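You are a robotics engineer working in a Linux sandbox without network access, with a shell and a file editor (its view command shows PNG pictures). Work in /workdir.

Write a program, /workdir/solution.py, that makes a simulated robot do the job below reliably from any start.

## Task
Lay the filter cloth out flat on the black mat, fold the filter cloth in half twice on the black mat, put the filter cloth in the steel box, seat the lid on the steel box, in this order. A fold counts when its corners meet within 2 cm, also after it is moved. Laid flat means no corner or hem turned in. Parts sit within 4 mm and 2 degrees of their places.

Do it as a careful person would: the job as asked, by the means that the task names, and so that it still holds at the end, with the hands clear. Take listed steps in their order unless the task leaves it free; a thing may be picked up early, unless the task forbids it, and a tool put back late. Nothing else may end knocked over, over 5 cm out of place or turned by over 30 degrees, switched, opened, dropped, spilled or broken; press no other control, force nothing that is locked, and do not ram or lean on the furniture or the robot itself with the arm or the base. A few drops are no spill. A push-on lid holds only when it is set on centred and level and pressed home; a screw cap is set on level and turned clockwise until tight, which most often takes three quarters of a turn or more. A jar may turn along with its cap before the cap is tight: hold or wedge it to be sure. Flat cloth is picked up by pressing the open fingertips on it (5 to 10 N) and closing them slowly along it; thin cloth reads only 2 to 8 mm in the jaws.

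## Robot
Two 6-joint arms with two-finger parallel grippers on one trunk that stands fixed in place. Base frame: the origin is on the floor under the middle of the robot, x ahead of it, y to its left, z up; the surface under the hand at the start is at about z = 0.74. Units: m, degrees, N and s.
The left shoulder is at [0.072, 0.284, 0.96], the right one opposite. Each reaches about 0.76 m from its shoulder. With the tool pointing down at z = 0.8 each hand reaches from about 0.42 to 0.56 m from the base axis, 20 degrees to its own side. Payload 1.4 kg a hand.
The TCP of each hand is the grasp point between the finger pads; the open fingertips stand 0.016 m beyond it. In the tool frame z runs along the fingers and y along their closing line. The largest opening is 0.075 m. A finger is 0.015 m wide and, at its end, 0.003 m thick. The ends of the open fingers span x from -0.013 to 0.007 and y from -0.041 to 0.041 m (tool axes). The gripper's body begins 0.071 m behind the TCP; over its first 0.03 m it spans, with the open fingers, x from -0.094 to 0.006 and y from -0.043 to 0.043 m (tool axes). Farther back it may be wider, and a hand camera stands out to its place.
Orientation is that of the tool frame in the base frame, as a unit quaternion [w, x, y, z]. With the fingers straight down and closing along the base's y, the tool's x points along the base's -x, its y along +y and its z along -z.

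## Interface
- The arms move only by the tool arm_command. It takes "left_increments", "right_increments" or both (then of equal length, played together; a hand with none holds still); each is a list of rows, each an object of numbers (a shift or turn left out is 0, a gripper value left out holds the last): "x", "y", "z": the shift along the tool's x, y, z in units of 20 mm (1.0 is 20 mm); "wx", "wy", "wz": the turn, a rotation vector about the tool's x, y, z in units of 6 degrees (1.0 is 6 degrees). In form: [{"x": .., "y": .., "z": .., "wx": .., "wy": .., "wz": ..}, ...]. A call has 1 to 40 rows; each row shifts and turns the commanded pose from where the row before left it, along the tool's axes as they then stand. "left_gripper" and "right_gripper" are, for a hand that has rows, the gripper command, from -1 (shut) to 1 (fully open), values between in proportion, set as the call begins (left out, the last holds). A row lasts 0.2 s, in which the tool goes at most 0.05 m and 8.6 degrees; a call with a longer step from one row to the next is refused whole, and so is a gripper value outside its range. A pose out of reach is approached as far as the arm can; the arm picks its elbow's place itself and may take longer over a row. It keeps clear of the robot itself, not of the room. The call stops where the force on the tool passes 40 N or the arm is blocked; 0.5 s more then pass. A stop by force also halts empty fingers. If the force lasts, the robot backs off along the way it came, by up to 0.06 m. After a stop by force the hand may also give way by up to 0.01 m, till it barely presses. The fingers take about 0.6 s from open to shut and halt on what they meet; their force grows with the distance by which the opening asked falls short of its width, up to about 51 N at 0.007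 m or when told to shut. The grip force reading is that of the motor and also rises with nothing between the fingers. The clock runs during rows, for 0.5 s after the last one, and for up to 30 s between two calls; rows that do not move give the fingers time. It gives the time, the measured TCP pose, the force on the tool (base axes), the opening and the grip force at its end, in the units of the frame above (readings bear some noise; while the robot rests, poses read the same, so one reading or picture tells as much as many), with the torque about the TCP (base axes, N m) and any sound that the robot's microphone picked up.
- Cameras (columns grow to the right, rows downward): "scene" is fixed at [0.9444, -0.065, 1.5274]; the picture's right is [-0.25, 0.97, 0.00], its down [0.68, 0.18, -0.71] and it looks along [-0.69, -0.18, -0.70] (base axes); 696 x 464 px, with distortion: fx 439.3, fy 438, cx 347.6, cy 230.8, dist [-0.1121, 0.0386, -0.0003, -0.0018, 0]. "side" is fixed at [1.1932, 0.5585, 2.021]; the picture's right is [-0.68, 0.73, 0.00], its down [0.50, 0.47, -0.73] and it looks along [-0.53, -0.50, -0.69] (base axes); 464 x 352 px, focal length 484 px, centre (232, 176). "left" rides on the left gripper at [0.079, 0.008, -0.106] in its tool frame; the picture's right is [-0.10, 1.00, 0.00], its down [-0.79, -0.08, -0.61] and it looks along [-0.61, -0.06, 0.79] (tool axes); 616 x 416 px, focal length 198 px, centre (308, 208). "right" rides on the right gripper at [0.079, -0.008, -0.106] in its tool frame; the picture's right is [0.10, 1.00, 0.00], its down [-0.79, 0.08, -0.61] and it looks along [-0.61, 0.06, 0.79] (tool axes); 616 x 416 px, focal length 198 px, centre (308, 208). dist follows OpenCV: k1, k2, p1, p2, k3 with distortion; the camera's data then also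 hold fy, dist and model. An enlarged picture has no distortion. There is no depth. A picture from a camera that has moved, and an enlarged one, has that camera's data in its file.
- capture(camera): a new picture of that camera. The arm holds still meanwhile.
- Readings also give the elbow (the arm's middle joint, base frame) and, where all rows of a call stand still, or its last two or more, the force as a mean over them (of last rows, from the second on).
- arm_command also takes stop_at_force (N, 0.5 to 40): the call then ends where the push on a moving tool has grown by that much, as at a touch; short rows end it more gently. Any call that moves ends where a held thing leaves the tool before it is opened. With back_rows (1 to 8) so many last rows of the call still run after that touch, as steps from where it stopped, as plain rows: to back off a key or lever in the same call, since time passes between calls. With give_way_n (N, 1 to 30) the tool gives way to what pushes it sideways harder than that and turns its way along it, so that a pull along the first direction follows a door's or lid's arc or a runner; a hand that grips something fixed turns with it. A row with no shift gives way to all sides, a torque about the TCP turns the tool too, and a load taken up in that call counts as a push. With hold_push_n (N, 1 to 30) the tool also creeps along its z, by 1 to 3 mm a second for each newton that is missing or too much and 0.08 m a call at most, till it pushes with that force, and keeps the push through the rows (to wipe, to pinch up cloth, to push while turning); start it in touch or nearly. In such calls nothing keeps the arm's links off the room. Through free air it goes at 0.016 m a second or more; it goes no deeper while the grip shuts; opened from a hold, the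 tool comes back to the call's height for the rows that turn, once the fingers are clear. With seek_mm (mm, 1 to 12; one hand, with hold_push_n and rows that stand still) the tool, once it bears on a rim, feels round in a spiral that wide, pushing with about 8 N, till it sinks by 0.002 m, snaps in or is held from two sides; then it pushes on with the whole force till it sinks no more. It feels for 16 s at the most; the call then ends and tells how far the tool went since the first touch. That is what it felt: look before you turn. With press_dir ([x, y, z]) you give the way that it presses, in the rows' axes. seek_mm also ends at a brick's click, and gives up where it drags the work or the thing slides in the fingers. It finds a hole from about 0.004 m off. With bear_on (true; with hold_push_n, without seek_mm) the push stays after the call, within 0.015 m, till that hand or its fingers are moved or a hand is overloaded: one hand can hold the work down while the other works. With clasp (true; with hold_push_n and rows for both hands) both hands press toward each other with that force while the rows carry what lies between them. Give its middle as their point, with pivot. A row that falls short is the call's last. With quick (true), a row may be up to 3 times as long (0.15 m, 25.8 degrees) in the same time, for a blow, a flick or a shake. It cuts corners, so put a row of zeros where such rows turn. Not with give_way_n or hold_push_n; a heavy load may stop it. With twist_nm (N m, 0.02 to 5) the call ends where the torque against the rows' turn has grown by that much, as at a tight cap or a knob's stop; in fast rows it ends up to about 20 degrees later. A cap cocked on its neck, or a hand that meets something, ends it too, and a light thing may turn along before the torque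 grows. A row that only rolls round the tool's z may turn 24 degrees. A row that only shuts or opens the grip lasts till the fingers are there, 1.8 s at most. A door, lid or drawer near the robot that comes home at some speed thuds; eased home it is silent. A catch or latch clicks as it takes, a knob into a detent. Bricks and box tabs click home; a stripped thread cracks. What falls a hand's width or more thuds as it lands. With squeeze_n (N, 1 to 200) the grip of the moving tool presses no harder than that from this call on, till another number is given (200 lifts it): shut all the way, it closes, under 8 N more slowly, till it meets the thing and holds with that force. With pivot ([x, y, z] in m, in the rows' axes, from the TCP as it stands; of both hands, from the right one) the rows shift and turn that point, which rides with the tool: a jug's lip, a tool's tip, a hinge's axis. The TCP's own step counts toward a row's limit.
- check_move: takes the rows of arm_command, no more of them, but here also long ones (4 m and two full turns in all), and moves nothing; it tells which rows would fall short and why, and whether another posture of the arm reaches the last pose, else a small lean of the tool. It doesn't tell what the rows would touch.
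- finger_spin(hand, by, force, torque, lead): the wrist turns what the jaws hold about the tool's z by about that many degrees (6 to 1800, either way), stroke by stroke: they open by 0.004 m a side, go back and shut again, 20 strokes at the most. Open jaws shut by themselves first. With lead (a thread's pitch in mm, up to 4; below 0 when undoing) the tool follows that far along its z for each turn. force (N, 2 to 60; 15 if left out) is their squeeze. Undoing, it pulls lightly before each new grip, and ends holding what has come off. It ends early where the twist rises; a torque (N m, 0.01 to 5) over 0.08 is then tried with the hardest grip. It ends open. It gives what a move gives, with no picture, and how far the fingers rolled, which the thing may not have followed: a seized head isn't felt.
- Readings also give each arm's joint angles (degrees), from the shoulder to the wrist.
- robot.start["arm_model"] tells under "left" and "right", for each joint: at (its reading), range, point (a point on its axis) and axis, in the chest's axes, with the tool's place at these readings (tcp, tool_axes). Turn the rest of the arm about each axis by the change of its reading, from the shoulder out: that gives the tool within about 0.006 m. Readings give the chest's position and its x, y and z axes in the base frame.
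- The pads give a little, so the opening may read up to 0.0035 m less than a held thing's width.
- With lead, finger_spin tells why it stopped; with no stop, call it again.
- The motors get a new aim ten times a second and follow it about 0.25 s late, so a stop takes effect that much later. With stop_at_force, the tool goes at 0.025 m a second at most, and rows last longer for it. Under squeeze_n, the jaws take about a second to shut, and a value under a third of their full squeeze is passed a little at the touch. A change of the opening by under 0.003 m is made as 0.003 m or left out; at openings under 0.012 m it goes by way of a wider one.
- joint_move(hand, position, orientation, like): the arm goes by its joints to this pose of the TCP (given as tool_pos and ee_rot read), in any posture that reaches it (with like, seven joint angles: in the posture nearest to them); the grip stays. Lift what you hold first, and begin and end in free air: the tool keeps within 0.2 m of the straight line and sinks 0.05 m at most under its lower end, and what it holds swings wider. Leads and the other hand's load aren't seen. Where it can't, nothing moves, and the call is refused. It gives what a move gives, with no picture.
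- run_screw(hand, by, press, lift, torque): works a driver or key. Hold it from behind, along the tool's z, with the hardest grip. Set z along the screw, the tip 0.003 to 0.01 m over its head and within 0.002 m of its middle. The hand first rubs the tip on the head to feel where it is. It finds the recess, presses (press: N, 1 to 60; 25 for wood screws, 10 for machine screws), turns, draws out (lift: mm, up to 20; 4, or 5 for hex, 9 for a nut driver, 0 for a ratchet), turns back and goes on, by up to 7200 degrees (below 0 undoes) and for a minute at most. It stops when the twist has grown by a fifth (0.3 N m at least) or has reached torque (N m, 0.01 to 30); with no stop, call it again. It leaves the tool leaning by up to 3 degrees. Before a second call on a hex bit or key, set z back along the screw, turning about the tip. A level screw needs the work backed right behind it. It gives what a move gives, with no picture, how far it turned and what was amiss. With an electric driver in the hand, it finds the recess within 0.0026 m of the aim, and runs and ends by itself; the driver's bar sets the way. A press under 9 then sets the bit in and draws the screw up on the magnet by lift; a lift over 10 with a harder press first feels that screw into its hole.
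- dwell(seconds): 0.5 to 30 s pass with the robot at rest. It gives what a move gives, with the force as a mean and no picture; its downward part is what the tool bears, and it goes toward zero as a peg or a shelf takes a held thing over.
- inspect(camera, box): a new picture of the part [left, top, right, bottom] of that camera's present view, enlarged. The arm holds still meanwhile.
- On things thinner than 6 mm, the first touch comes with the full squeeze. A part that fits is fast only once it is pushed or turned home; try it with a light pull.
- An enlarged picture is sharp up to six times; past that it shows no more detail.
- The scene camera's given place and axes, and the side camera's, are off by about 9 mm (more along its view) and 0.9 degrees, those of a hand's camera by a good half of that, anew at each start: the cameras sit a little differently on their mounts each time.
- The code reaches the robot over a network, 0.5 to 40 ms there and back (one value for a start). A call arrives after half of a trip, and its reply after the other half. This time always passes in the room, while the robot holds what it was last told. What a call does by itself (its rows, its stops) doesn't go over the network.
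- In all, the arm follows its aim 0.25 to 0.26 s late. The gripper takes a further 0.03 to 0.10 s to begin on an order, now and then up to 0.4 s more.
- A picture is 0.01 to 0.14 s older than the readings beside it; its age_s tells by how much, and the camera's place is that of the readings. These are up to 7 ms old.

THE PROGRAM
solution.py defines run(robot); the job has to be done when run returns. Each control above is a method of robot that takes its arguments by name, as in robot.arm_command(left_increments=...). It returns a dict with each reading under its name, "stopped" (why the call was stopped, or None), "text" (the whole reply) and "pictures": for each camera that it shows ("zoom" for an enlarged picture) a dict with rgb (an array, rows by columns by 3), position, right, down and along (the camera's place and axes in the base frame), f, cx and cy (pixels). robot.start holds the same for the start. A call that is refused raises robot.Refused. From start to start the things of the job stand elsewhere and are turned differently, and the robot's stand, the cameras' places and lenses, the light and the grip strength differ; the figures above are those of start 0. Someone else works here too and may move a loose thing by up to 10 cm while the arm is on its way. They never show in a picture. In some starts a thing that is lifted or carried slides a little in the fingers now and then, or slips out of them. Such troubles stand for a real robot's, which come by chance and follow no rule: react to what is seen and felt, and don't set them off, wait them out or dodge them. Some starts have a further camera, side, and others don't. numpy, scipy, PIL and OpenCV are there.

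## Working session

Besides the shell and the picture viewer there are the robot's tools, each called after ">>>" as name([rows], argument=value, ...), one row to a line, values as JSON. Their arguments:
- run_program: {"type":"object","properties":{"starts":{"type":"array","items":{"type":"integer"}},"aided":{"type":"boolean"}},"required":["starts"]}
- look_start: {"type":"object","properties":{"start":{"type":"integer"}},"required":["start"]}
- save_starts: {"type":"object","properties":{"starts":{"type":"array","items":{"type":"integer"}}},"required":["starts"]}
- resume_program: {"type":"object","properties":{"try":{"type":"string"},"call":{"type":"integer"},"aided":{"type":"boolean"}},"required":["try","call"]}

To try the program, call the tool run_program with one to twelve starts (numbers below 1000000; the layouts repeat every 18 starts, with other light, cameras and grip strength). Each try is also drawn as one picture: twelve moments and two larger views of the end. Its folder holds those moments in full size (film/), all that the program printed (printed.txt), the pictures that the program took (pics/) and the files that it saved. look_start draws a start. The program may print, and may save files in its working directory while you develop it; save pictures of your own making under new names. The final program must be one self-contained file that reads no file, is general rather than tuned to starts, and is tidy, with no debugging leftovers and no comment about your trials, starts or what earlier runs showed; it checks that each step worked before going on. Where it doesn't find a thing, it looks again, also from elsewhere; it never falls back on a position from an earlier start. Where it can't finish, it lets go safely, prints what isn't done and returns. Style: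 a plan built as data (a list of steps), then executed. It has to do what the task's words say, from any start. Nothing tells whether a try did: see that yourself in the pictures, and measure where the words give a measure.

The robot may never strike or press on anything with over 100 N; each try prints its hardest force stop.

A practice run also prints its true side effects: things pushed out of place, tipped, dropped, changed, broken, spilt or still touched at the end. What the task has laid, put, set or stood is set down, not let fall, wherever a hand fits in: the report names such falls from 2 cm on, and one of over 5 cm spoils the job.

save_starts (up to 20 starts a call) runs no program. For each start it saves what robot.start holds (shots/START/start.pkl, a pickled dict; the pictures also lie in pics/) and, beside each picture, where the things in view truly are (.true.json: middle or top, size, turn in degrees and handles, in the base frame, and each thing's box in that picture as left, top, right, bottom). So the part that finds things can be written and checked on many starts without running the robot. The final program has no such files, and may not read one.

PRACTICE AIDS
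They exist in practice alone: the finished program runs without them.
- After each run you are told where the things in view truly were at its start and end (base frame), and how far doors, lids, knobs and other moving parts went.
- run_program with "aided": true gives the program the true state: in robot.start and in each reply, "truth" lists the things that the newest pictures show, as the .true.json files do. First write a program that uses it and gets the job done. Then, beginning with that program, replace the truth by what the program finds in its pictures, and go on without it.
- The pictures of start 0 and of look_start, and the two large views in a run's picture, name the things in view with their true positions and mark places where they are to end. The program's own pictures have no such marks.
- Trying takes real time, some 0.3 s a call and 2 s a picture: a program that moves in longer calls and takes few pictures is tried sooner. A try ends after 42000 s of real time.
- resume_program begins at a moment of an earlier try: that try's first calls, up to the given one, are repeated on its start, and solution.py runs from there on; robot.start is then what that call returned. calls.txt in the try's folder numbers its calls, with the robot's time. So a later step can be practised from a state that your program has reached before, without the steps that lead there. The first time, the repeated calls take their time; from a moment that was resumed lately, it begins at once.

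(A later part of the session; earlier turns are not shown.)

```bash
cd /workdir && cat dev/harness.py dev/build.py dev/cond.py dev/sh2.py dev/pn.py; nproc; free -g; python3 -c "import mujoco" ; python3 -c "import numba"; pip list 2>/dev/null
```

```text
# ================= dev harness
import pickle, time, base64, zlib, builtins
np.set_printoptions(precision=3, suppress=True, linewidth=200)
def pack(sv):
    d = dict(sv.__dict__); d['fixed'] = {k: {**v, 'rgb': v['rgb'].shape} for k, v in d['fixed'].items()}
    return pickle.dumps(d)
def unpack(b):
    sv = Survey.__new__(Survey); sv.__dict__.update(pickle.loads(b))
    sv.fixed = {k: {**v, 'rgb': np.zeros(v['rgb'], np.uint8)} for k, v in sv.fixed.items()}
    return sv
class Spy:
    def __init__(s, robot, n=0):
        s.robot, s.start, s.Refused, s.n, s.log, s.rig, s.extra, s.truth, s.t = robot, robot.start, robot.Refused, n, [], None, None, robot.start.get('truth'), 0
        s.states = {}
    def __getattr__(s, name):
        f = getattr(s.robot, name)
        def g(**k):
            if s.rig is not None:
                s.states[s.n] = dict(survey=pack(s.rig.survey), hands=[dict(aim=s.aims[i], goal=h.goal, load=s.loads[i], opening=h.opening) for i, h in enumerate(s.rig.hands)])
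            r = f(**k); s.n += 1; s.t = r.get('time_s', s.t)
            if s.rig is not None: s.aims = [h.aim.copy() for h in s.rig.hands]; s.loads = [h.load.copy() for h in s.rig.hands]
            if r.get('truth'): s.truth = r['truth']
            s.log.append(dict(n=s.n, name=name, args=k, reply=dict(r), x=None if s.rig is None else s.rig.survey.x.copy(), aims=getattr(s, 'aims', None)))
            if name == 'arm_command':
                odd = [l for l in r['text'].split('\n') if not l.startswith(('left_', 'right_', 'chest', 'time_s', 'truth', 'stops so far')) and 'joints allow' not in l]
                if odd: note('!!', ' '.join(odd)[:130])
            return r
        return g
    def attach(s, rig):
        s.rig = rig; s.aims = [h.aim.copy() for h in rig.hands]; s.loads = [h.load.copy() for h in rig.hands]
    def thing(s, name):
        return next((t for t in s.truth if t['name'] == name), None)
    def save(s):
        if s.rig is not None:
            s.states[s.n] = dict(survey=pack(s.rig.survey), hands=[dict(aim=h.aim, goal=h.goal, load=h.load, opening=h.opening) for h in s.rig.hands])
        for e in s.log:
            for p in e['reply'].get('pictures', {}).values():
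                if not isinstance(p['rgb'], bytes): p['rgb'] = cv2.imencode('.jpg', p['rgb'][:, :, ::-1], [cv2.IMWRITE_JPEG_QUALITY, 97, cv2.IMWRITE_JPEG_SAMPLING_FACTOR, cv2.IMWRITE_JPEG_SAMPLING_FACTOR_444])[1].tobytes()
        pickle.dump(dict(log=s.log, states=s.states, start=s.start, extra=dict(mat=s.mat, more=s.extra)), open('log.pkl', 'wb'))
def dev_rig(robot):
    if RESUME is None:
        spy = Spy(robot); survey = start_survey(spy); rig = Rig(spy, survey); spy.attach(rig)
        spy.mat = spy.thing('black mat') if spy.truth else None
        return spy, rig, False
    R = pickle.loads(zlib.decompress(base64.b64decode(RESUME)))
    def off(r): return abs(r[2]['time_s'] - robot.start.get('time_s', r[2]['time_s'])) + norm(np.subtract(r[2]['right_tool_pos'], robot.start.get('right_tool_pos', r[2]['right_tool_pos'])))
    n, st, start = min(R, key=off)
    spy = Spy(robot, n); survey = unpack(st['survey'])
    spy.start = {**start, **{k: v for k, v in robot.start.items()}, 'truth': start['truth']}; spy.mat = start.get('mat'); spy.truth = start['truth']
    rig = Rig(spy, survey)
    for h, d in zip(rig.hands, st['hands']): h.__dict__.update(d)
    spy.attach(rig)
    return spy, rig, True
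def to_mat(spy, p):
    m = spy.mat; p = np.array(p, float)
    return (p - [m['top'][0], m['top'][1], 0]) @ about_z(rad(m['yaw'] + 90))
SPY = []
def note(*a):
    with open('notes.txt', 'a') as f: builtins.print(f'[{SPY[0].n} {SPY[0].t:.0f}s]' if SPY else '', *[(x * 1e3).round().astype(int).tolist() if isinstance(x, np.ndarray) else f'{x:.3f}' if isinstance(x, float) else x for x in a], file=f)
def say(spy, *a): note(*a)
def stage(tag, scoops=None, margin=None):
    spy = SPY[0]; rig = spy.rig; n0 = spy.n
    if scoops:
        if margin: rig.fixed_views([s.hand.tip for s in scoops], margin)
        elif spy.truth: [spy.inspect(camera=s.hand.name,box=[238,140,378,234]) for s in scoops]
    T = next((t for e in spy.log[::-1][:(spy.n - n0 if scoops else 7)] for t in e['reply'].get('truth') or [] if t['name'] == 'filter cloth'), None)
    if T is None: return note('==', tag, *[f'w{s.hand.width * 1e4:.0f}' for s in scoops or []])
    C = to_mat(spy, T['own_corners'])
    if not scoops: return note('==', tag, 'open', T['lies_open'], 'top', T['top_z'], C - [0, 0, MAT_Z], 'D', np.sort([norm(C[i] - C[j]) for i in range(4) for j in range(i)]))
    if margin:
        a, b = [s.hand.tip for s in scoops]; u = unit(np.r_[(a - b)[:2], 0]); F = np.array([np.cross(u, UP), u, UP]).T; m = (a + b) / 2
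        L = (C - [m[0], m[1], MAT_Z]) @ F
        return note('  ', tag, 'tips z', np.array([a[2], b[2]]) - MAT_Z, 'span', norm(a - b), 'w', [round(s.hand.width * 1e4) for s in scoops], 'corners(fwd,left,z)', L[np.lexsort((L[:, 0], L[:, 1] < 0))], 'D', np.sort([norm(C[i] - C[j]) for i in range(4) for j in range(i)]))
    out = []
    for s in scoops:
        t, A = s.hand.pose(); k = np.argsort(norm(C - t, axis=1))[:s.layers]
        out += [f'{s.hand.name[0]} w{s.hand.width * 1e4:.0f} z{(t[2] - MAT_Z) * 1e3:.0f} pinch {(s.pinch - s.xy) @ s.inward * 1e3:.0f} tool', (C[k] - t) @ A]
    note('  ', tag, *out)
def run(robot):
    spy, rig, resumed = dev_rig(robot); SPY[:] = [spy]
    try: experiment(spy, rig, resumed)
    except Exception:
        import traceback; note(traceback.format_exc())
    spy.save()
# build.py exp.py [run_dir call]...  -> dev solution ; build.py final -> final solution
import sys,glob,pickle,base64,zlib
src=''.join(open(f).read() for f in sorted(glob.glob('/workdir/src/[a-y]_*.py')))
if sys.argv[1]=='final':
    out=''.join(l for l in (src+open('/workdir/src/z_run.py').read()).splitlines(True) if not l.lstrip().startswith(('note(','stage(','stage_')))
else:
    res=None
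    if len(sys.argv)>2:
        R=[]
        for run,n in zip(sys.argv[2::2],map(int,sys.argv[3::2])):
            D=pickle.load(open(f'/workdir/runs/{run}/log.pkl','rb'))
            st={k:v for k,v in D['start'].items() if k not in('pictures','text')}; T={t['name']:t for t in st.get('truth') or []}
            for e in D['log']:
                if e['n']<=n: st.update({k:v for k,v in e['reply'].items() if k not in('pictures','text')}); T.update({t['name']:t for t in e['reply'].get('truth') or []})
            st['truth']=list(T.values())
            if 'mat' not in st: st['mat']=next((t for t in D['start'].get('truth',[]) if t['name']=='black mat'),None)
            R.append((n,D['states'][n],st))
        res=base64.b64encode(zlib.compress(pickle.dumps(R))).decode()
    out=src+open('/workdir/dev/harness.py').read()+f'RESUME={res!r}\n'+open('/workdir/dev/xl.py').read()+open('/workdir/dev/xc.py').read()+open(sys.argv[1]).read()
compile(out,'s','exec');open('/workdir/solution.py','w').write(out)
import sys,re
for run in sys.argv[1:]:
    out=[]; 
    for l in open(f'/workdir/runs/{run}/notes.txt'):
        m=re.match(r'\[(\d+) (\d+)s\] (.*)',l)
        if not m: out.append(l.rstrip()[:100]); continue
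        n,t,s=m.groups()
        if s.startswith('####'):
            w=s.split(); tag={'lay':'S','find':'F','make':'P','put':'BOX','seat':'LID'}.get(w[1],'F2' if 'again' in s else 'F1'); cur=f'{tag}@{n}'; out.append(cur)
        elif s.startswith('== area'):
            o=re.search(r'open ([\d.]+)',s); D=re.search(r'D (\[.*\])',s)
            if o:
                D=eval(D.group(1)); out[-1]+=f'={float(o.group(1))*100:.0f}'+(f'{D[:2]}' if out[-1].startswith('F1') else f'{D}' if out[-1].startswith(('F2','BOX')) else '')
        elif s.startswith('PRINT'): out[-1]+='<'+s.split(': ')[-1][:28]+'>'
        elif 'aim failed' in s: out[-1]+='(aim)'
        elif s.startswith('!!') and 'out of reach' not in s: out[-1]+='{'+s[3:50]+'}'
        elif s.startswith('taut'): out[-1]+='h'
        elif s.strip().startswith('held'): out[-1]+='.'
    print(run[3:],' '.join(out).replace(', ',','))
# sh2.py cols w run:n ... raw pictures from several runs
exec(open('/workdir/dev/load.py').read())
cols,w=int(sys.argv[1]),int(sys.argv[2]); ims=[]; L={}
for a in sys.argv[3:]:
    run,ns=a.split(':'); G=L.setdefault(run,Log(run))
    for n in map(int,ns.split(',')):
        p=next(iter(G.by[n]['reply']['pictures'].values())); im=cv2.imdecode(np.frombuffer(p['rgb'],np.uint8),1)[:,:,::-1].copy()
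        im=cv2.resize(im,(w,int(w*im.shape[0]/im.shape[1])),interpolation=cv2.INTER_AREA)
        cv2.putText(im,f"{run[4:]} {n} {G.by[n]['args']['camera']}",(4,16),0,.55,(0,255,255),2); ims.append(im)
sheet(ims,cols)
import pickle,sys
D=pickle.load(open(f'/workdir/runs/{sys.argv[1]}/log.pkl','rb'))
print(' '.join(f"{e['n']}{e['name'][0]}{e['args'].get('camera')[:2]}" for e in D['log'] if int(sys.argv[2])<=e['n']<=int(sys.argv[3]) and e['reply'].get('pictures')))
2
               total        used        free      shared  buff/cache   available
Mem:               3           0           3           0           0           3
Swap:              0           0           0Traceback (most recent call last):
  File "<string>", line 1, in <module>
    import numba
ModuleNotFoundError: No module named 'numba'
```

```bash
cd /workdir && python3 dev/pn.py 025_start17 150 260; tail -30 runs/025_start17/notes.txt | cut -c1-260; python3 dev/cond.py $(ls runs | grep '^02[14]_')
```

```text
154csc 155cle 156cri 157isc 158isi 159isc 160isi 162cle 163cri 167cle 168cri 172cle 173cri 177cle 180ile 181iri 183isc 184isi 189isc 190isi 191cle 195isc 196isi 197cle 199isc 200isi 201cle 204isc 205isi 207isc 208isi 212cle 213cri 214isc 215isi 216isc 217isi
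[160 0s] #### fold the cloth in half again 1
[166 189s]  miss [0, -2] [-9, 2]
[167 189s]    line l [2, -4]
[168 189s]    line r [0, 2]
[171 193s]  miss [4, -2] [-3, 0]
[172 193s]    line l [0, -3]
[173 193s]    line r [1, -1]
[176 196s]  miss [-1, 0]
[177 196s]    line l [-1, 0]
[177 196s] press l [21. 89.] in -127 face -37 tilt 0 z0 off -1,0 F8 | press r [-76. -40.] in 143 face 53 tilt 20 z1 off -2,-1 F14 |
[178 199s]   swept w23 lag 11 z5.9 w21 lag -2 z1.5
[181 201s]    held l w23 z13 pinch 25 tool [[-143, 14, 2], [-146, 18, 9]] r w21 z9 pinch 2 tool [[-124, 142, 50], [-126, 152, 53]]
[184 202s]   snap tent pic183 [[-81, 164, 2], [124, -2, 1], [121, -4, 9], [-72, 157, 4]] D [9, 12, 251, 252, 263, 264] tips [19, 66, 85] [-67, -27, 70] w [23, 21]
[191 212s]   snap ridge pic189 [[-78, 161, 1], [120, 2, 1], [115, 2, 8], [-68, 152, 3]] D [9, 14, 237, 241, 250, 254] tips [13, 82, 91] [-70, -27, 43] w [554, 21]
[197 216s]   snap astride pic195 [[-78, 161, 1], [120, 2, 1], [115, 2, 8], [-67, 152, 2]] D [9, 14, 236, 240, 250, 254] tips [2, 61, 17] [-70, -27, 42] w [554, 21]
[201 221s]   snap clamped pic199 [[-78, 161, 1], [117, 6, 1], [114, 6, 9], [-68, 151, 3]] D [9, 14, 233, 235, 247, 249] tips [3, 60, 18] [-70, -28, 41] w [42, 21]
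[203 227s]   span [114, 120]
[205 227s]    hanging tips z [179, 170] span 0.120 w [42, 21] corners(fwd,left,z) [[-28, 62, 49], [-16, 94, 53], [-14, 80, 31], [-1, 100, 56]] D [16, 26, 30, 34, 35, 47]
[208 232s]    laid tips z [16, 17] span 0.115 w [42, 21] corners(fwd,left,z) [[91, 46, 1], [123, 103, 1], [124, 100, 8], [143, 91, 1]] D [8, 23, 24, 64, 66, 69]
[217 239s] == area 0.0252 open 0.260 top 0.764 [[-4, 96, 1], [-24, 109, 1], [-22, 105, 8], [-57, 52, 1]] D [8, 21, 24, 64, 66, 69]
_start1 F@12=28 S@26.=38 S@45.h=68 S@70.h=99 F1@98.=45[13,28] F2@143<the line to fold on does not>=45[13,28,301,301,313,313]
_start10 F@12=27 S@26.=41 S@45.h=53 S@73.h=98 S@100(aim)=98 S@114.h=92 S@141(aim)=92 S@155..=39
_start12 F@12=28 S@26.=38 S@45.h=79 S@69.h=100 F1@96.=50[6,11] F2@128.=26[5,7,50,52,52,52] BOX@171...=28[32,56,76,80,111,149]
_start13 F@12=25 S@26.=42 S@45.h=76 S@71.h=98 F1@96.=44[9,28] F2@136.=34[64,67,89,120,182,202] BOX@176{stopped in row 10 (right hand): the force on th}.<the cloth was lost on the wa>=25[39,90,96,118,120,125]
_start14 F@12=29 S@26.=44 S@48.h=54 S@75.h=98 F1@100.=50[5,12] F2@137.=25[13,27,32,40,52,63] BOX@170{stopped in row 9 (left hand): the force on the }.=29[48,59,118,124,130,134]
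_start15 F@12=22 S@26.=36 S@45.h=48 S@71.h=98 F1@96.=45[31,41] F2@129. BOX@163=29[51,65,120,127,133,162]
_start17 F@12=29 S@26.=33 S@46.h=55 S@71.h=99 F1@96{stopped in row 3 (right hand): the held thing l}..=50[4,9] F2@153{stopped in row 4 (right hand): the held thing l}.{stopped in row 3 (right hand): the held thing l}.. BOX@221=23[10,21,25,76,89,95]
_start2 F@12=27 S@26.=35 S@45..h=60 S@81.h=99 F1@106.=51[12,14] F2@147.=26[24,24,26,38,39,54] BOX@175.=28[24,38,46,50,54,56]
_start4 F@12=27 S@26.=34 S@45.h=51 S@73.h=100 F1@106.=48[26,34] F2@147.=27[14,21,23,43,48,57] BOX@191.=23[13,17,22,39,52,54]
_start5 F@12=29 S@26.=42 S@45.h=80 S@71.h=97 F1@98.{stopped in row 19 (right hand): the arm was blo}<the cloth was lost on the wa>=35[25,33]
_start7 F@12=30 S@26.=54 S@45.h=67 S@71.h=99 F1@98.=46[11,29] F2@136. BOX@163=29[43,46,112,129,133,136]
_start8 F@12=28 S@26.=41 S@45.h=53 S@75.h=99 S@101.h=100 S@127.h=100 F1@152.=51[14,27] F2@193{stopped in row 4 (left hand): the force on the }. BOX@227=27[23,36,52,74,78,102]
_start1 F@12=28 S@26.=29 S@45.=35 S@64.=38 S@83.h=39 S@109.h=90
_start10 F@12=27 S@26.=33 S@45.h=35 S@72.h=70 S@97.h=100 F1@126.=45[10,27] F2@167=43[70,77,225,260,290,317]
_start12 F@12=28 S@26.=43 S@45.h=48 S@75.h=95 S@103.h=100 F1@129{stopped in row 3 (right hand): the held thing l}..=50[19,23] F2@182{stopped in row 3 (right hand): the held thing l}..=28[10,21,26,31,50,55]
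_start13 F@12=25 S@26.=31 S@45.h=77 S@71.h=97 F1@99{stopped in row 3 (right hand): the held thing l}..=50[2,13] F2@151=44[28,43,202,209,227,238]
_start14 F@12=29 S@26.=41 S@45.h=67 S@71.{stopped in row 4 (right hand): the held thing l}..=67 S@118.h=91
_start15 F@12=22 S@26.=38 S@45.h=68 S@70.h=99 F1@97.=50[7,27] F2@130{stopped in row 1 (left hand): the held thing le}=47[60,76,216,264,277,317]
_start17 F@12=29 S@26.=38 S@45.h=35 S@70.h=31 S@97.h=52 S@124.=37
_start2 F@12=27 S@26.=34 S@45.h=55 S@71.h=52 S@96.h=98 F1@123.=50[6,21] F2@164{stopped in row 3 (right hand): the held thing l}..=37[25,104,125,164,257,272]
_start4 F@12=27 S@26.=34 S@45.h=97 S@72.h=98 F1@100{stopped in row 3 (right hand): the held thing l}.{stopped in row 3 (right hand): the held thing l}..=51[5,14] F2@172.=36[28,34,183,204,217,238]
_start5 F@12=29 S@26.=36 S@45.h=51 S@75.h=51 S@101.h=52 S@127.=34
_start7 F@12=30 S@26.=37 S@45.h=78 S@70.h=86 S@96.h=97 F1@120{stopped in row 3 (right hand): the held thing l}.{stopped in row 3 (right hand): the held thing l}..=49[5,15] F2@191{stopped in row 5 (left hand): the held thing le}=48[73,97,171,229,266,319]
_start8 F@12=28 S@26.=41 S@45.h=49 S@74.h=96 S@100...h=99 F1@154.=51[4,4] F2@192.=28[13,18,19,19,31,37]
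```

```bash
cd /workdir && python3 dev/sh2.py 3 640 025_start17:159,160,183,189,195,199,204,207,216
```

```text
(no output)
```

View /workdir/dev/t.png

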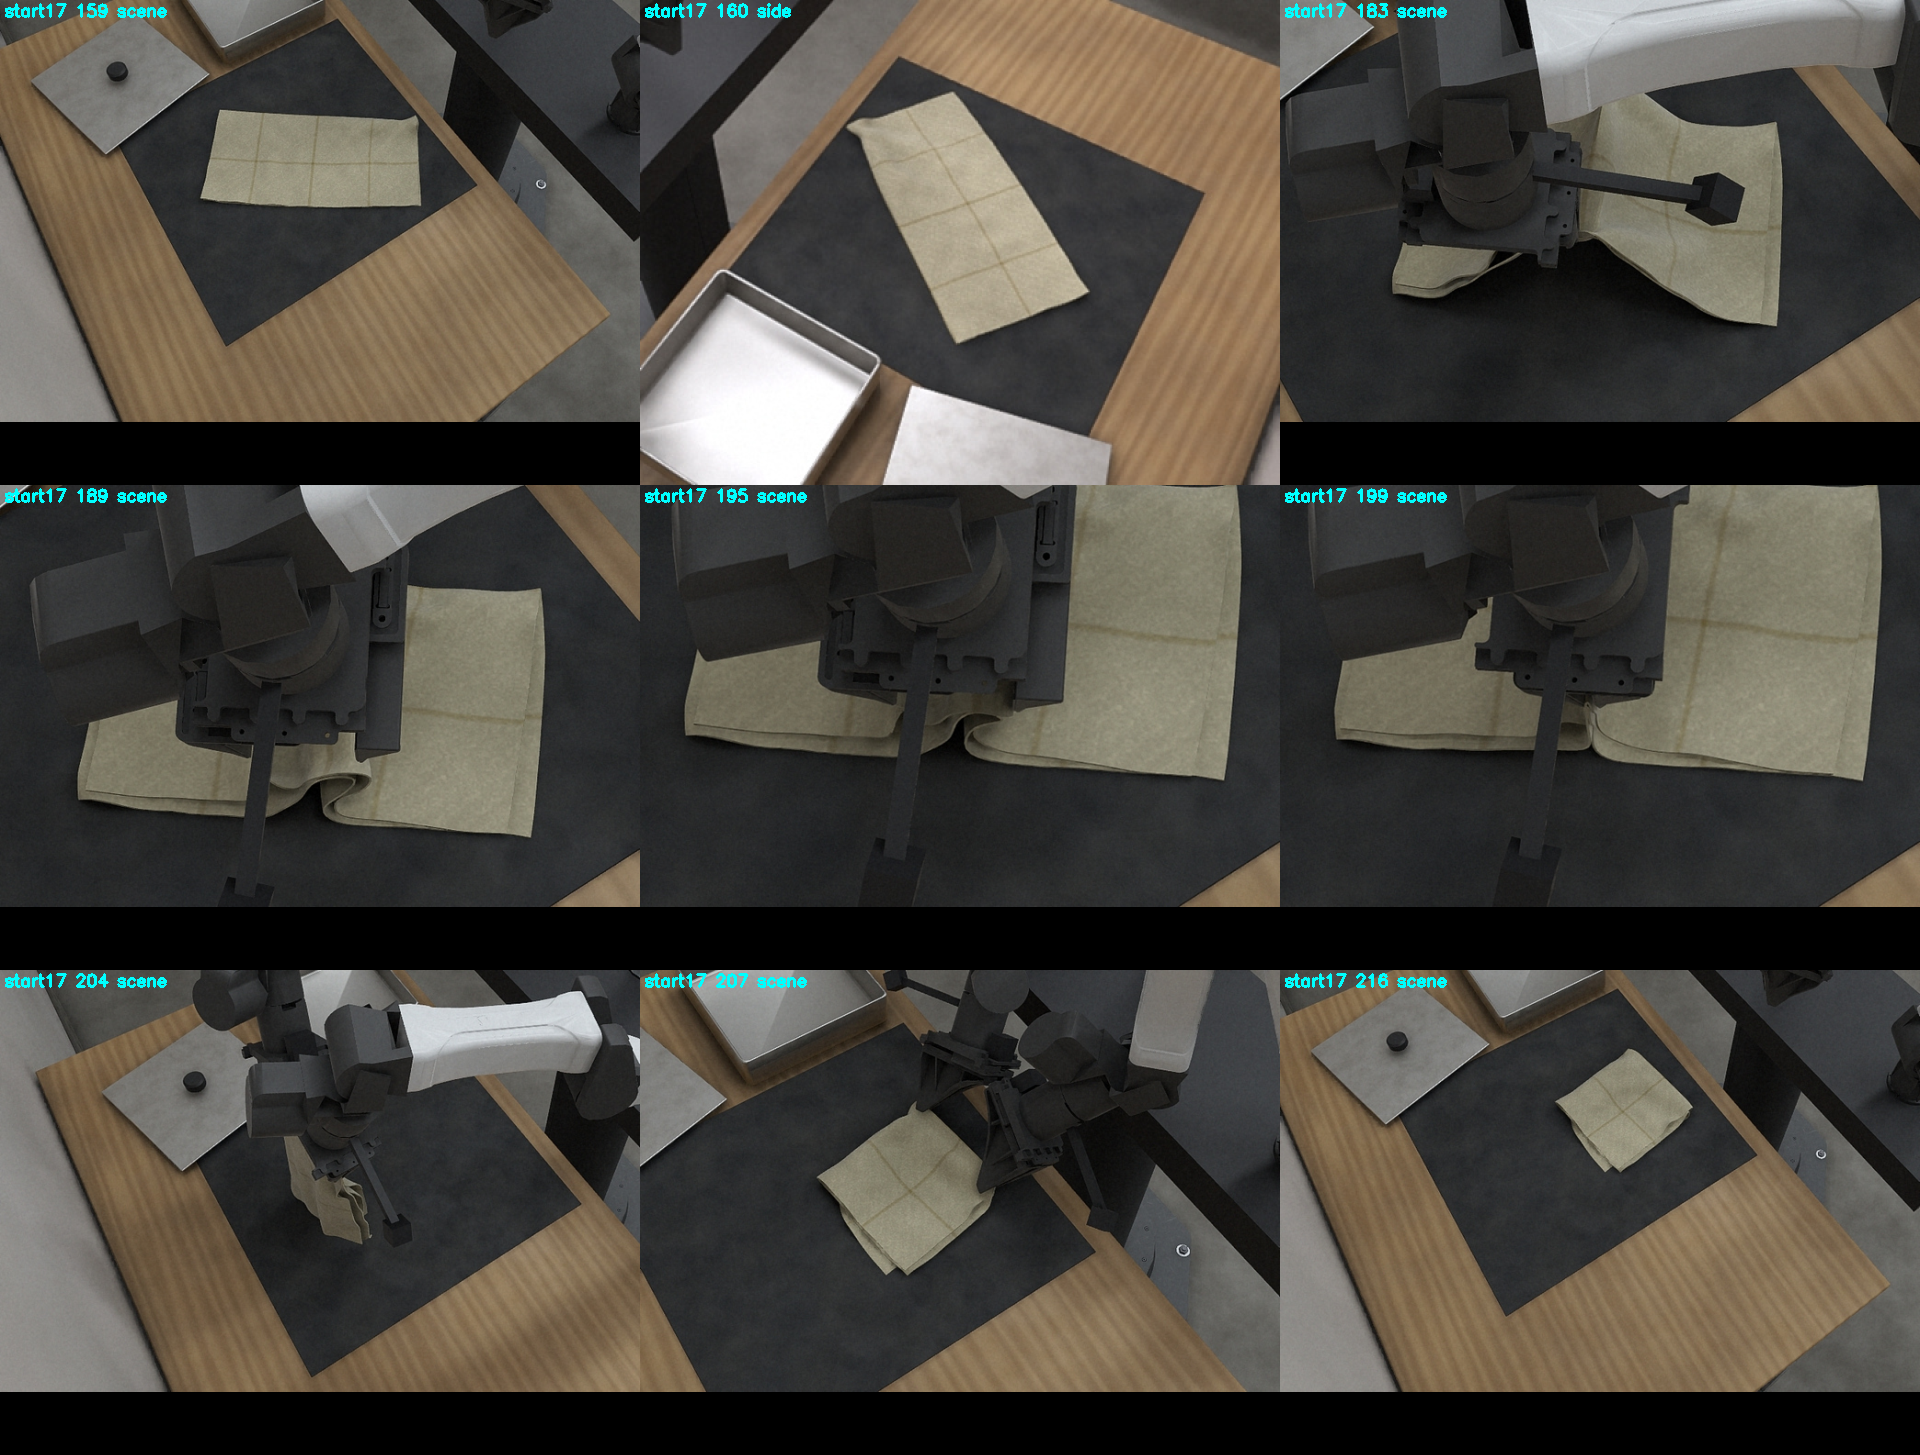

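```bash
cd /workdir && cat dev/load.py; python3 dev/pn.py 024_start15 80 98;  python3 dev/pn.py 024_start13 80 100; python3 dev/pn.py 024_start4 80 101; python3 dev/pn.py 021_start2 90 107; grep -n "laid\|held" runs/024_start15/notes.txt runs/024_start13/notes.txt runs/024_start4/notes.txt runs/021_start2/notes.txt | cut -c1-220
```

```text
import sys,pickle,json,time,glob
for f in sorted(glob.glob('/workdir/src/[a-y]_*.py')): exec(compile(open(f).read(),f,'exec'))
np.set_printoptions(precision=3,suppress=True,linewidth=200)
class Log:
    """views of a logged run"""
    def __init__(s,name):
        s.D=pickle.load(open(f'/workdir/runs/{name}/log.pkl','rb')); s.log=s.D['log']; s.by={e['n']:e for e in s.log}
    def survey(s,n):
        k=min(k for k in s.D['states'] if k>=n); sv=Survey.__new__(Survey); sv.__dict__.update(pickle.loads(s.D['states'][k]['survey'])); sv.fixed={k:{**v,'rgb':np.zeros(v['rgb'],np.uint8)} for k,v in getattr(sv,'fixed',{}).items()}; return sv
    def pics(s): return [(e['n'],e['name'],e['args']['camera']) for e in s.log if e['name'] in('capture','inspect')]
    def view(s,n,register=True):
        e=s.by[n]; cam=e['args']['camera']; p=dict(next(iter(e['reply']['pictures'].values())))
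        p['rgb']=cv2.imdecode(np.frombuffer(p['rgb'],np.uint8),1)[:,:,::-1]
        sv=s.survey(n); v=sv.view(cam,p)
        if cam in HANDS and register:
            if e['name']=='capture': v.registered=sv.register(v)
            else:
                m=max(k for k,nm,c in s.pics() if k<n and nm=='capture' and c==cam); w=s.view(m); v.place,v.axes=w.place,w.axes
        v.hidden=s.rig(n,sv).hidden(v)
        return v
    def rig(s,n,sv=None):
        st=dict(s.D['start'])
        for e in s.log:
            if e['n']<=n: st.update({k:v for k,v in e['reply'].items() if k.startswith(('left_','right_'))})
        r=type('R',(),dict(start=st)); return Rig(r,sv or s.survey(n))
    def looks(s):
        'groups of pictures taken without a move between'
        out=[];cur=[]
        for e in s.log:
            if e['name'] in('capture','inspect'): cur.append(e['n'])
            elif cur: out.append(cur);cur=[]
        return out+([cur] if cur else [])
    def rounds(s):
        return [ns for ns in s.looks() if s.by[ns[0]]['name']=='inspect' and s.by[ns[-1]]['name']=='capture' and len(ns)>=3]
    def corners(s,ns):
        T=next((t for t in map(s.truth,ns) if t),None); return None if T is None else s.to_mat(T['own_corners'])
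    def truth(s,n,name='filter cloth'):
        T=s.by[n]['reply'].get('truth') or []; return next((t for t in T if t['name']==name),None)
    def to_mat(s,p):
        m=s.D['extra']['mat'] if s.D.get('extra') else next(t for t in s.D['start']['truth'] if t['name']=='black mat')
        return (np.array(p,float)-[m['top'][0],m['top'][1],0])@about_z(rad(m['yaw']+90))
def sheet(ims,cols,out='/workdir/dev/t.png',w=None):
    if w: ims=[cv2.resize(i,(w,int(round(w*i.shape[0]/i.shape[1]))),interpolation=cv2.INTER_AREA) for i in ims]
    H=max(i.shape[0] for i in ims); W=max(i.shape[1] for i in ims)
    ims=[np.pad(i,((0,H-i.shape[0]),(0,W-i.shape[1]),(0,0))) for i in ims]
    while len(ims)%cols: ims.append(np.zeros_like(ims[0]))
    cv2.imwrite(out,np.vstack([np.hstack(ims[k:k+cols]) for k in range(0,len(ims),cols)])[:,:,::-1])
def top(v,o=None,C=None,low=(-.26,-.24),high=(.24,.46),cs=True):
    g=TABLE_GRID; im=np.ascontiguousarray(g.draw(v,v.rgb,MAT_Z+.001).astype(np.uint8))
    P=lambda p:tuple(int(round(k)) for k in g.cell(p)[::-1])
    if o is not None and len(o.points):
        cv2.polylines(im,[np.int32(np.round(g.cell(o.points)[:,::-1]))],True,(0,255,0),1)
        for c in (o.corners if cs else []):
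            cv2.line(im,P(c.xy),P(c.xy+.02*c.inward),(0,255,255),1); cv2.putText(im,f'{c.doubt:.0f}',P(c.xy-.015*c.inward),0,.45,(255,255,0) if c.doubt<4 else (0,200,255))
    if C is not None:
        for i,p in enumerate(C): cv2.circle(im,P(p),4,(255,0,0),1)
    a,b=g.cell(low).astype(int),g.cell(high).astype(int)
    return np.ascontiguousarray(im[a[0]:b[0],a[1]:b[1]])
81ile 82iri 87ile 88iri 92cle 93cri 94isc 95isi 96isc 97isi
83ile 84iri 89ile 90iri 94cle 95cri 96isc 97isi 98isc 99isi
84ile 85iri 90ile 91iri 95cle 96cri 97isc 98isi 99isc 100isi
90ile 91iri 96ile 97iri 101cle 102cri 103isc 104isi 105isc 106isi
runs/024_start15/notes.txt:12:[34 36s]    held l w18 z9 pinch 27 tool [[-1, -3, -11]]
runs/024_start15/notes.txt:21:[55 68s]    held l w29 z10 pinch 24 tool [[40, 7, -24]] r w22 z17 pinch 14 tool [[-8, -70, 41]]
runs/024_start15/notes.txt:23:[61 81s]    laid l w26 z16 pinch 24 tool [[45, -13, -12]] r w20 z13 pinch 14 tool [[-45, 77, 73]]
runs/024_start15/notes.txt:32:[82 104s]    held l w22 z8 pinch 22 tool [[2, 1, 6]] r w20 z9 pinch 25 tool [[7, -1, -19]]
runs/024_start15/notes.txt:34:[88 117s]    laid l w20 z22 pinch 22 tool [[-3, 6, 7]] r w18 z11 pinch 25 tool [[10, -2, -21]]
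runs/024_start15/notes.txt:46:[114 143s]    held l w20 z13 pinch 1 tool [[9, -131, -4]] r w22 z10 pinch 1 tool [[-17, 148, 5]]
runs/024_start15/notes.txt:49:[121 154s]    laid tips z [13, 2] span 0.293 w [18, 24] corners(fwd,left,z) [[127, 145, 1], [150, 160, 5], [145, -164, 7], [148, -170, 3]] D [7, 27, 310, 316, 324, 329]
runs/024_start15/notes.txt:52:[139 177s] !! stopped in row 1 (left hand): the held thing left the tool; the commanded pose is now the measured one
runs/024_start13/notes.txt:12:[34 35s]    held l w24 z10 pinch 26 tool [[-55, 6, 8]]
runs/024_start13/notes.txt:21:[55 65s]    held l w27 z11 pinch 26 tool [[7, -41, 18]] r w18 z5 pinch 25 tool [[-6, 1, -12]]
runs/024_start13/notes.txt:23:[62 81s]    laid l w27 z15 pinch 26 tool [[-25, -53, 61]] r w18 z15 pinch 25 tool [[-5, 2, -14]]
runs/024_start13/notes.txt:33:[84 105s]    held l w21 z10 pinch 24 tool [[1, 2, -2]] r w18 z7 pinch 22 tool [[-1, 0, -1]]
runs/024_start13/notes.txt:35:[90 117s]    laid l w21 z14 pinch 24 tool [[4, 0, -5]] r w18 z16 pinch 22 tool [[-1, -2, -4]]
runs/024_start13/notes.txt:49:[117 145s] !! stopped in row 3 (right hand): the held thing left the tool; the commanded pose is now the measured one
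runs/024_start13/notes.txt:50:[119 145s]    held l w21 z7 pinch -4 tool [[13, -143, -4]] r w0 z10 pinch -2 tool [[-10, -153, 9]]
runs/024_start13/notes.txt:57:[135 161s]    held r w24 z11 pinch -2 tool [[-17, -147, 11]]
runs/024_start13/notes.txt:60:[142 171s]    laid tips z [11, 8] span 0.292 w [21, 24] corners(fwd,left,z) [[143, 149, 18], [144, 154, 7], [146, -167, 2], [147, -165, 1]] D [2, 12, 315, 316, 319, 321]
runs/024_start4/notes.txt:12:[34 36s]    held l w16 z11 pinch 23 tool [[3, 2, -3]]
runs/024_start4/notes.txt:22:[58 73s]    held l w20 z8 pinch 23 tool [[6, 0, 1]] r w23 z9 pinch 21 tool [[7, -8, 4]]
runs/024_start4/notes.txt:24:[63 88s]    laid l w20 z17 pinch 23 tool [[8, 0, 0]] r w23 z16 pinch 21 tool [[-10, -5, 6]]
runs/024_start4/notes.txt:34:[85 113s]    held l w18 z8 pinch 25 tool [[7, 0, -18]] r w20 z10 pinch 28 tool [[-5, 0, -30]]
runs/024_start4/notes.txt:36:[91 127s]    laid l w16 z12 pinch 25 tool [[7, -2, -22]] r w20 z15 pinch 28 tool [[-4, 1, -32]]
runs/024_start4/notes.txt:50:[118 156s] !! stopped in row 3 (right hand): the held thing left the tool; the commanded pose is now the measured one
runs/024_start4/notes.txt:51:[120 156s]    held l w18 z8 pinch -1 tool [[24, -143, -1]] r w0 z9 pinch 1 tool [[-5, -147, 3]]
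runs/024_start4/notes.txt:60:[139 177s] !! stopped in row 3 (right hand): the held thing left the tool; the commanded pose is now the measured one
runs/024_start4/notes.txt:61:[140 177s]    held r w0 z10 pinch -4 tool [[-7, -153, 3]]
runs/024_start4/notes.txt:68:[156 193s]    held r w23 z10 pinch -3 tool [[-12, -144, 1]]
runs/024_start4/notes.txt:71:[163 204s]    laid tips z [12, 14] span 0.303 w [18, 23] corners(fwd,left,z) [[144, 159, 14], [148, 161, 1], [141, -164, 1], [143, -160, 1]] D [5, 14, 319, 321, 324, 325]
runs/024_start4/notes.txt:87:[199 241s]    held l w20 z29 pinch 31 tool [[-131, 22, 57], [-132, 27, 58]] r w20 z11 pinch 3 tool [[-124, 136, 69], [-111, -160, 67]]
runs/024_start4/notes.txt:91:[206 253s]    laid tips z [28, 28] span 0.127 w [20, 20] corners(fwd,left,z) [[108, 101, 1], [141, 82, 1], [187, -45, 1], [213, -59, 13]] D [32, 38, 135, 159, 165, 192]
runs/024_start4/notes.txt:95:[212 264s]    laid tips z [31, 27] span 0.126 w [20, 20] corners(fwd,left,z) [[107, 102, 1], [131, 90, 1], [190, -46, 1], [209, -85, 1]] D [27, 43, 148, 170, 192, 213]
runs/024_start4/notes.txt:99:[218 275s]    laid tips z [30, 27] span 0.124 w [20, 20] corners(fwd,left,z) [[110, 99, 1], [129, 92, 1], [183, -58, 1], [210, -93, 1]] D [20, 44, 160, 173, 201, 216]
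runs/024_start4/notes.txt:103:[224 285s]    laid tips z [28, 28] span 0.127 w [20, 20] corners(fwd,left,z) [[112, 91, 1], [150, 72, 1], [183, -66, 2], [197, -104, 13]] D [42, 42, 142, 171, 183, 213]
runs/024_start4/notes.txt:107:[230 296s]    laid tips z [30, 28] span 0.127 w [20, 20] corners(fwd,left,z) [[107, 103, 1], [132, 91, 1], [198, -76, 8], [211, -106, 8]] D [27, 33, 180, 201, 212, 234]
runs/021_start2/notes.txt:12:[34 34s]    held l w24 z8 pinch 27 tool [[35, -13, 12]]
runs/021_start2/notes.txt:21:[55 65s]    held l w0 z8 pinch 27 tool [[-3, 21, 6]] r w24 z6 pinch 15 tool [[9, 86, 20]]
runs/021_start2/notes.txt:25:[66 78s]    held l w24 z10 pinch 23 tool [[-7, -1, -9]]
runs/021_start2/notes.txt:27:[72 93s]    laid l w24 z16 pinch 23 tool [[-7, 0, -14]] r w24 z14 pinch 15 tool [[-45, 83, 60]]
runs/021_start2/notes.txt:36:[91 118s]    held l w16 z11 pinch 23 tool [[0, 2, 6]] r w16 z10 pinch 26 tool [[12, -23, -5]]
runs/021_start2/notes.txt:38:[97 131s]    laid l w16 z19 pinch 23 tool [[0, 0, 0]] r w16 z13 pinch 26 tool [[28, -19, -31]]
runs/021_start2/notes.txt:55:[131 163s]    held l w24 z9 pinch 2 tool [[8, -134, 1]] r w24 z9 pinch -2 tool [[-17, -143, -1]]
runs/021_start2/notes.txt:58:[138 174s]    laid tips z [12, 7] span 0.298 w [24, 24] corners(fwd,left,z) [[146, 163, 13], [148, 156, 1], [146, -158, 11], [149, -164, 1]] D [12, 14, 315, 320, 322, 327]
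runs/021_start2/notes.txt:68:[159 194s]    held l w24 z13 pinch 32 tool [[134, 31, -44], [-139, 27, 36]] r w20 z8 pinch 26 tool [[138, 134, 25], [142, 129, 35]]
runs/021_start2/notes.txt:71:[166 205s]    laid tips z [19, 16] span 0.109 w [24, 20] corners(fwd,left,z) [[110, 85, 1], [119, 62, 3], [127, 80, 16], [159, 62, 1]] D [23, 24, 25, 39, 40, 54]
runs/021_start2/notes.txt:77:[184 227s]    held l w32 z17 pinch 32 tool [[-62, 53, 76], [-69, 30, 87]] r w20 z15 pinch 26 tool [[-72, 85, 115], [-63, 109, 116]]
runs/021_start2/notes.txt:80:[191 240s]    laid tips z [35, 18] span 0.103 w [28, 20] corners(fwd,left,z) [[97, 80, 3], [99, 107, 31], [110, 60, 5], [137, 108, 3]] D [24, 39, 47, 49, 55, 55]
```

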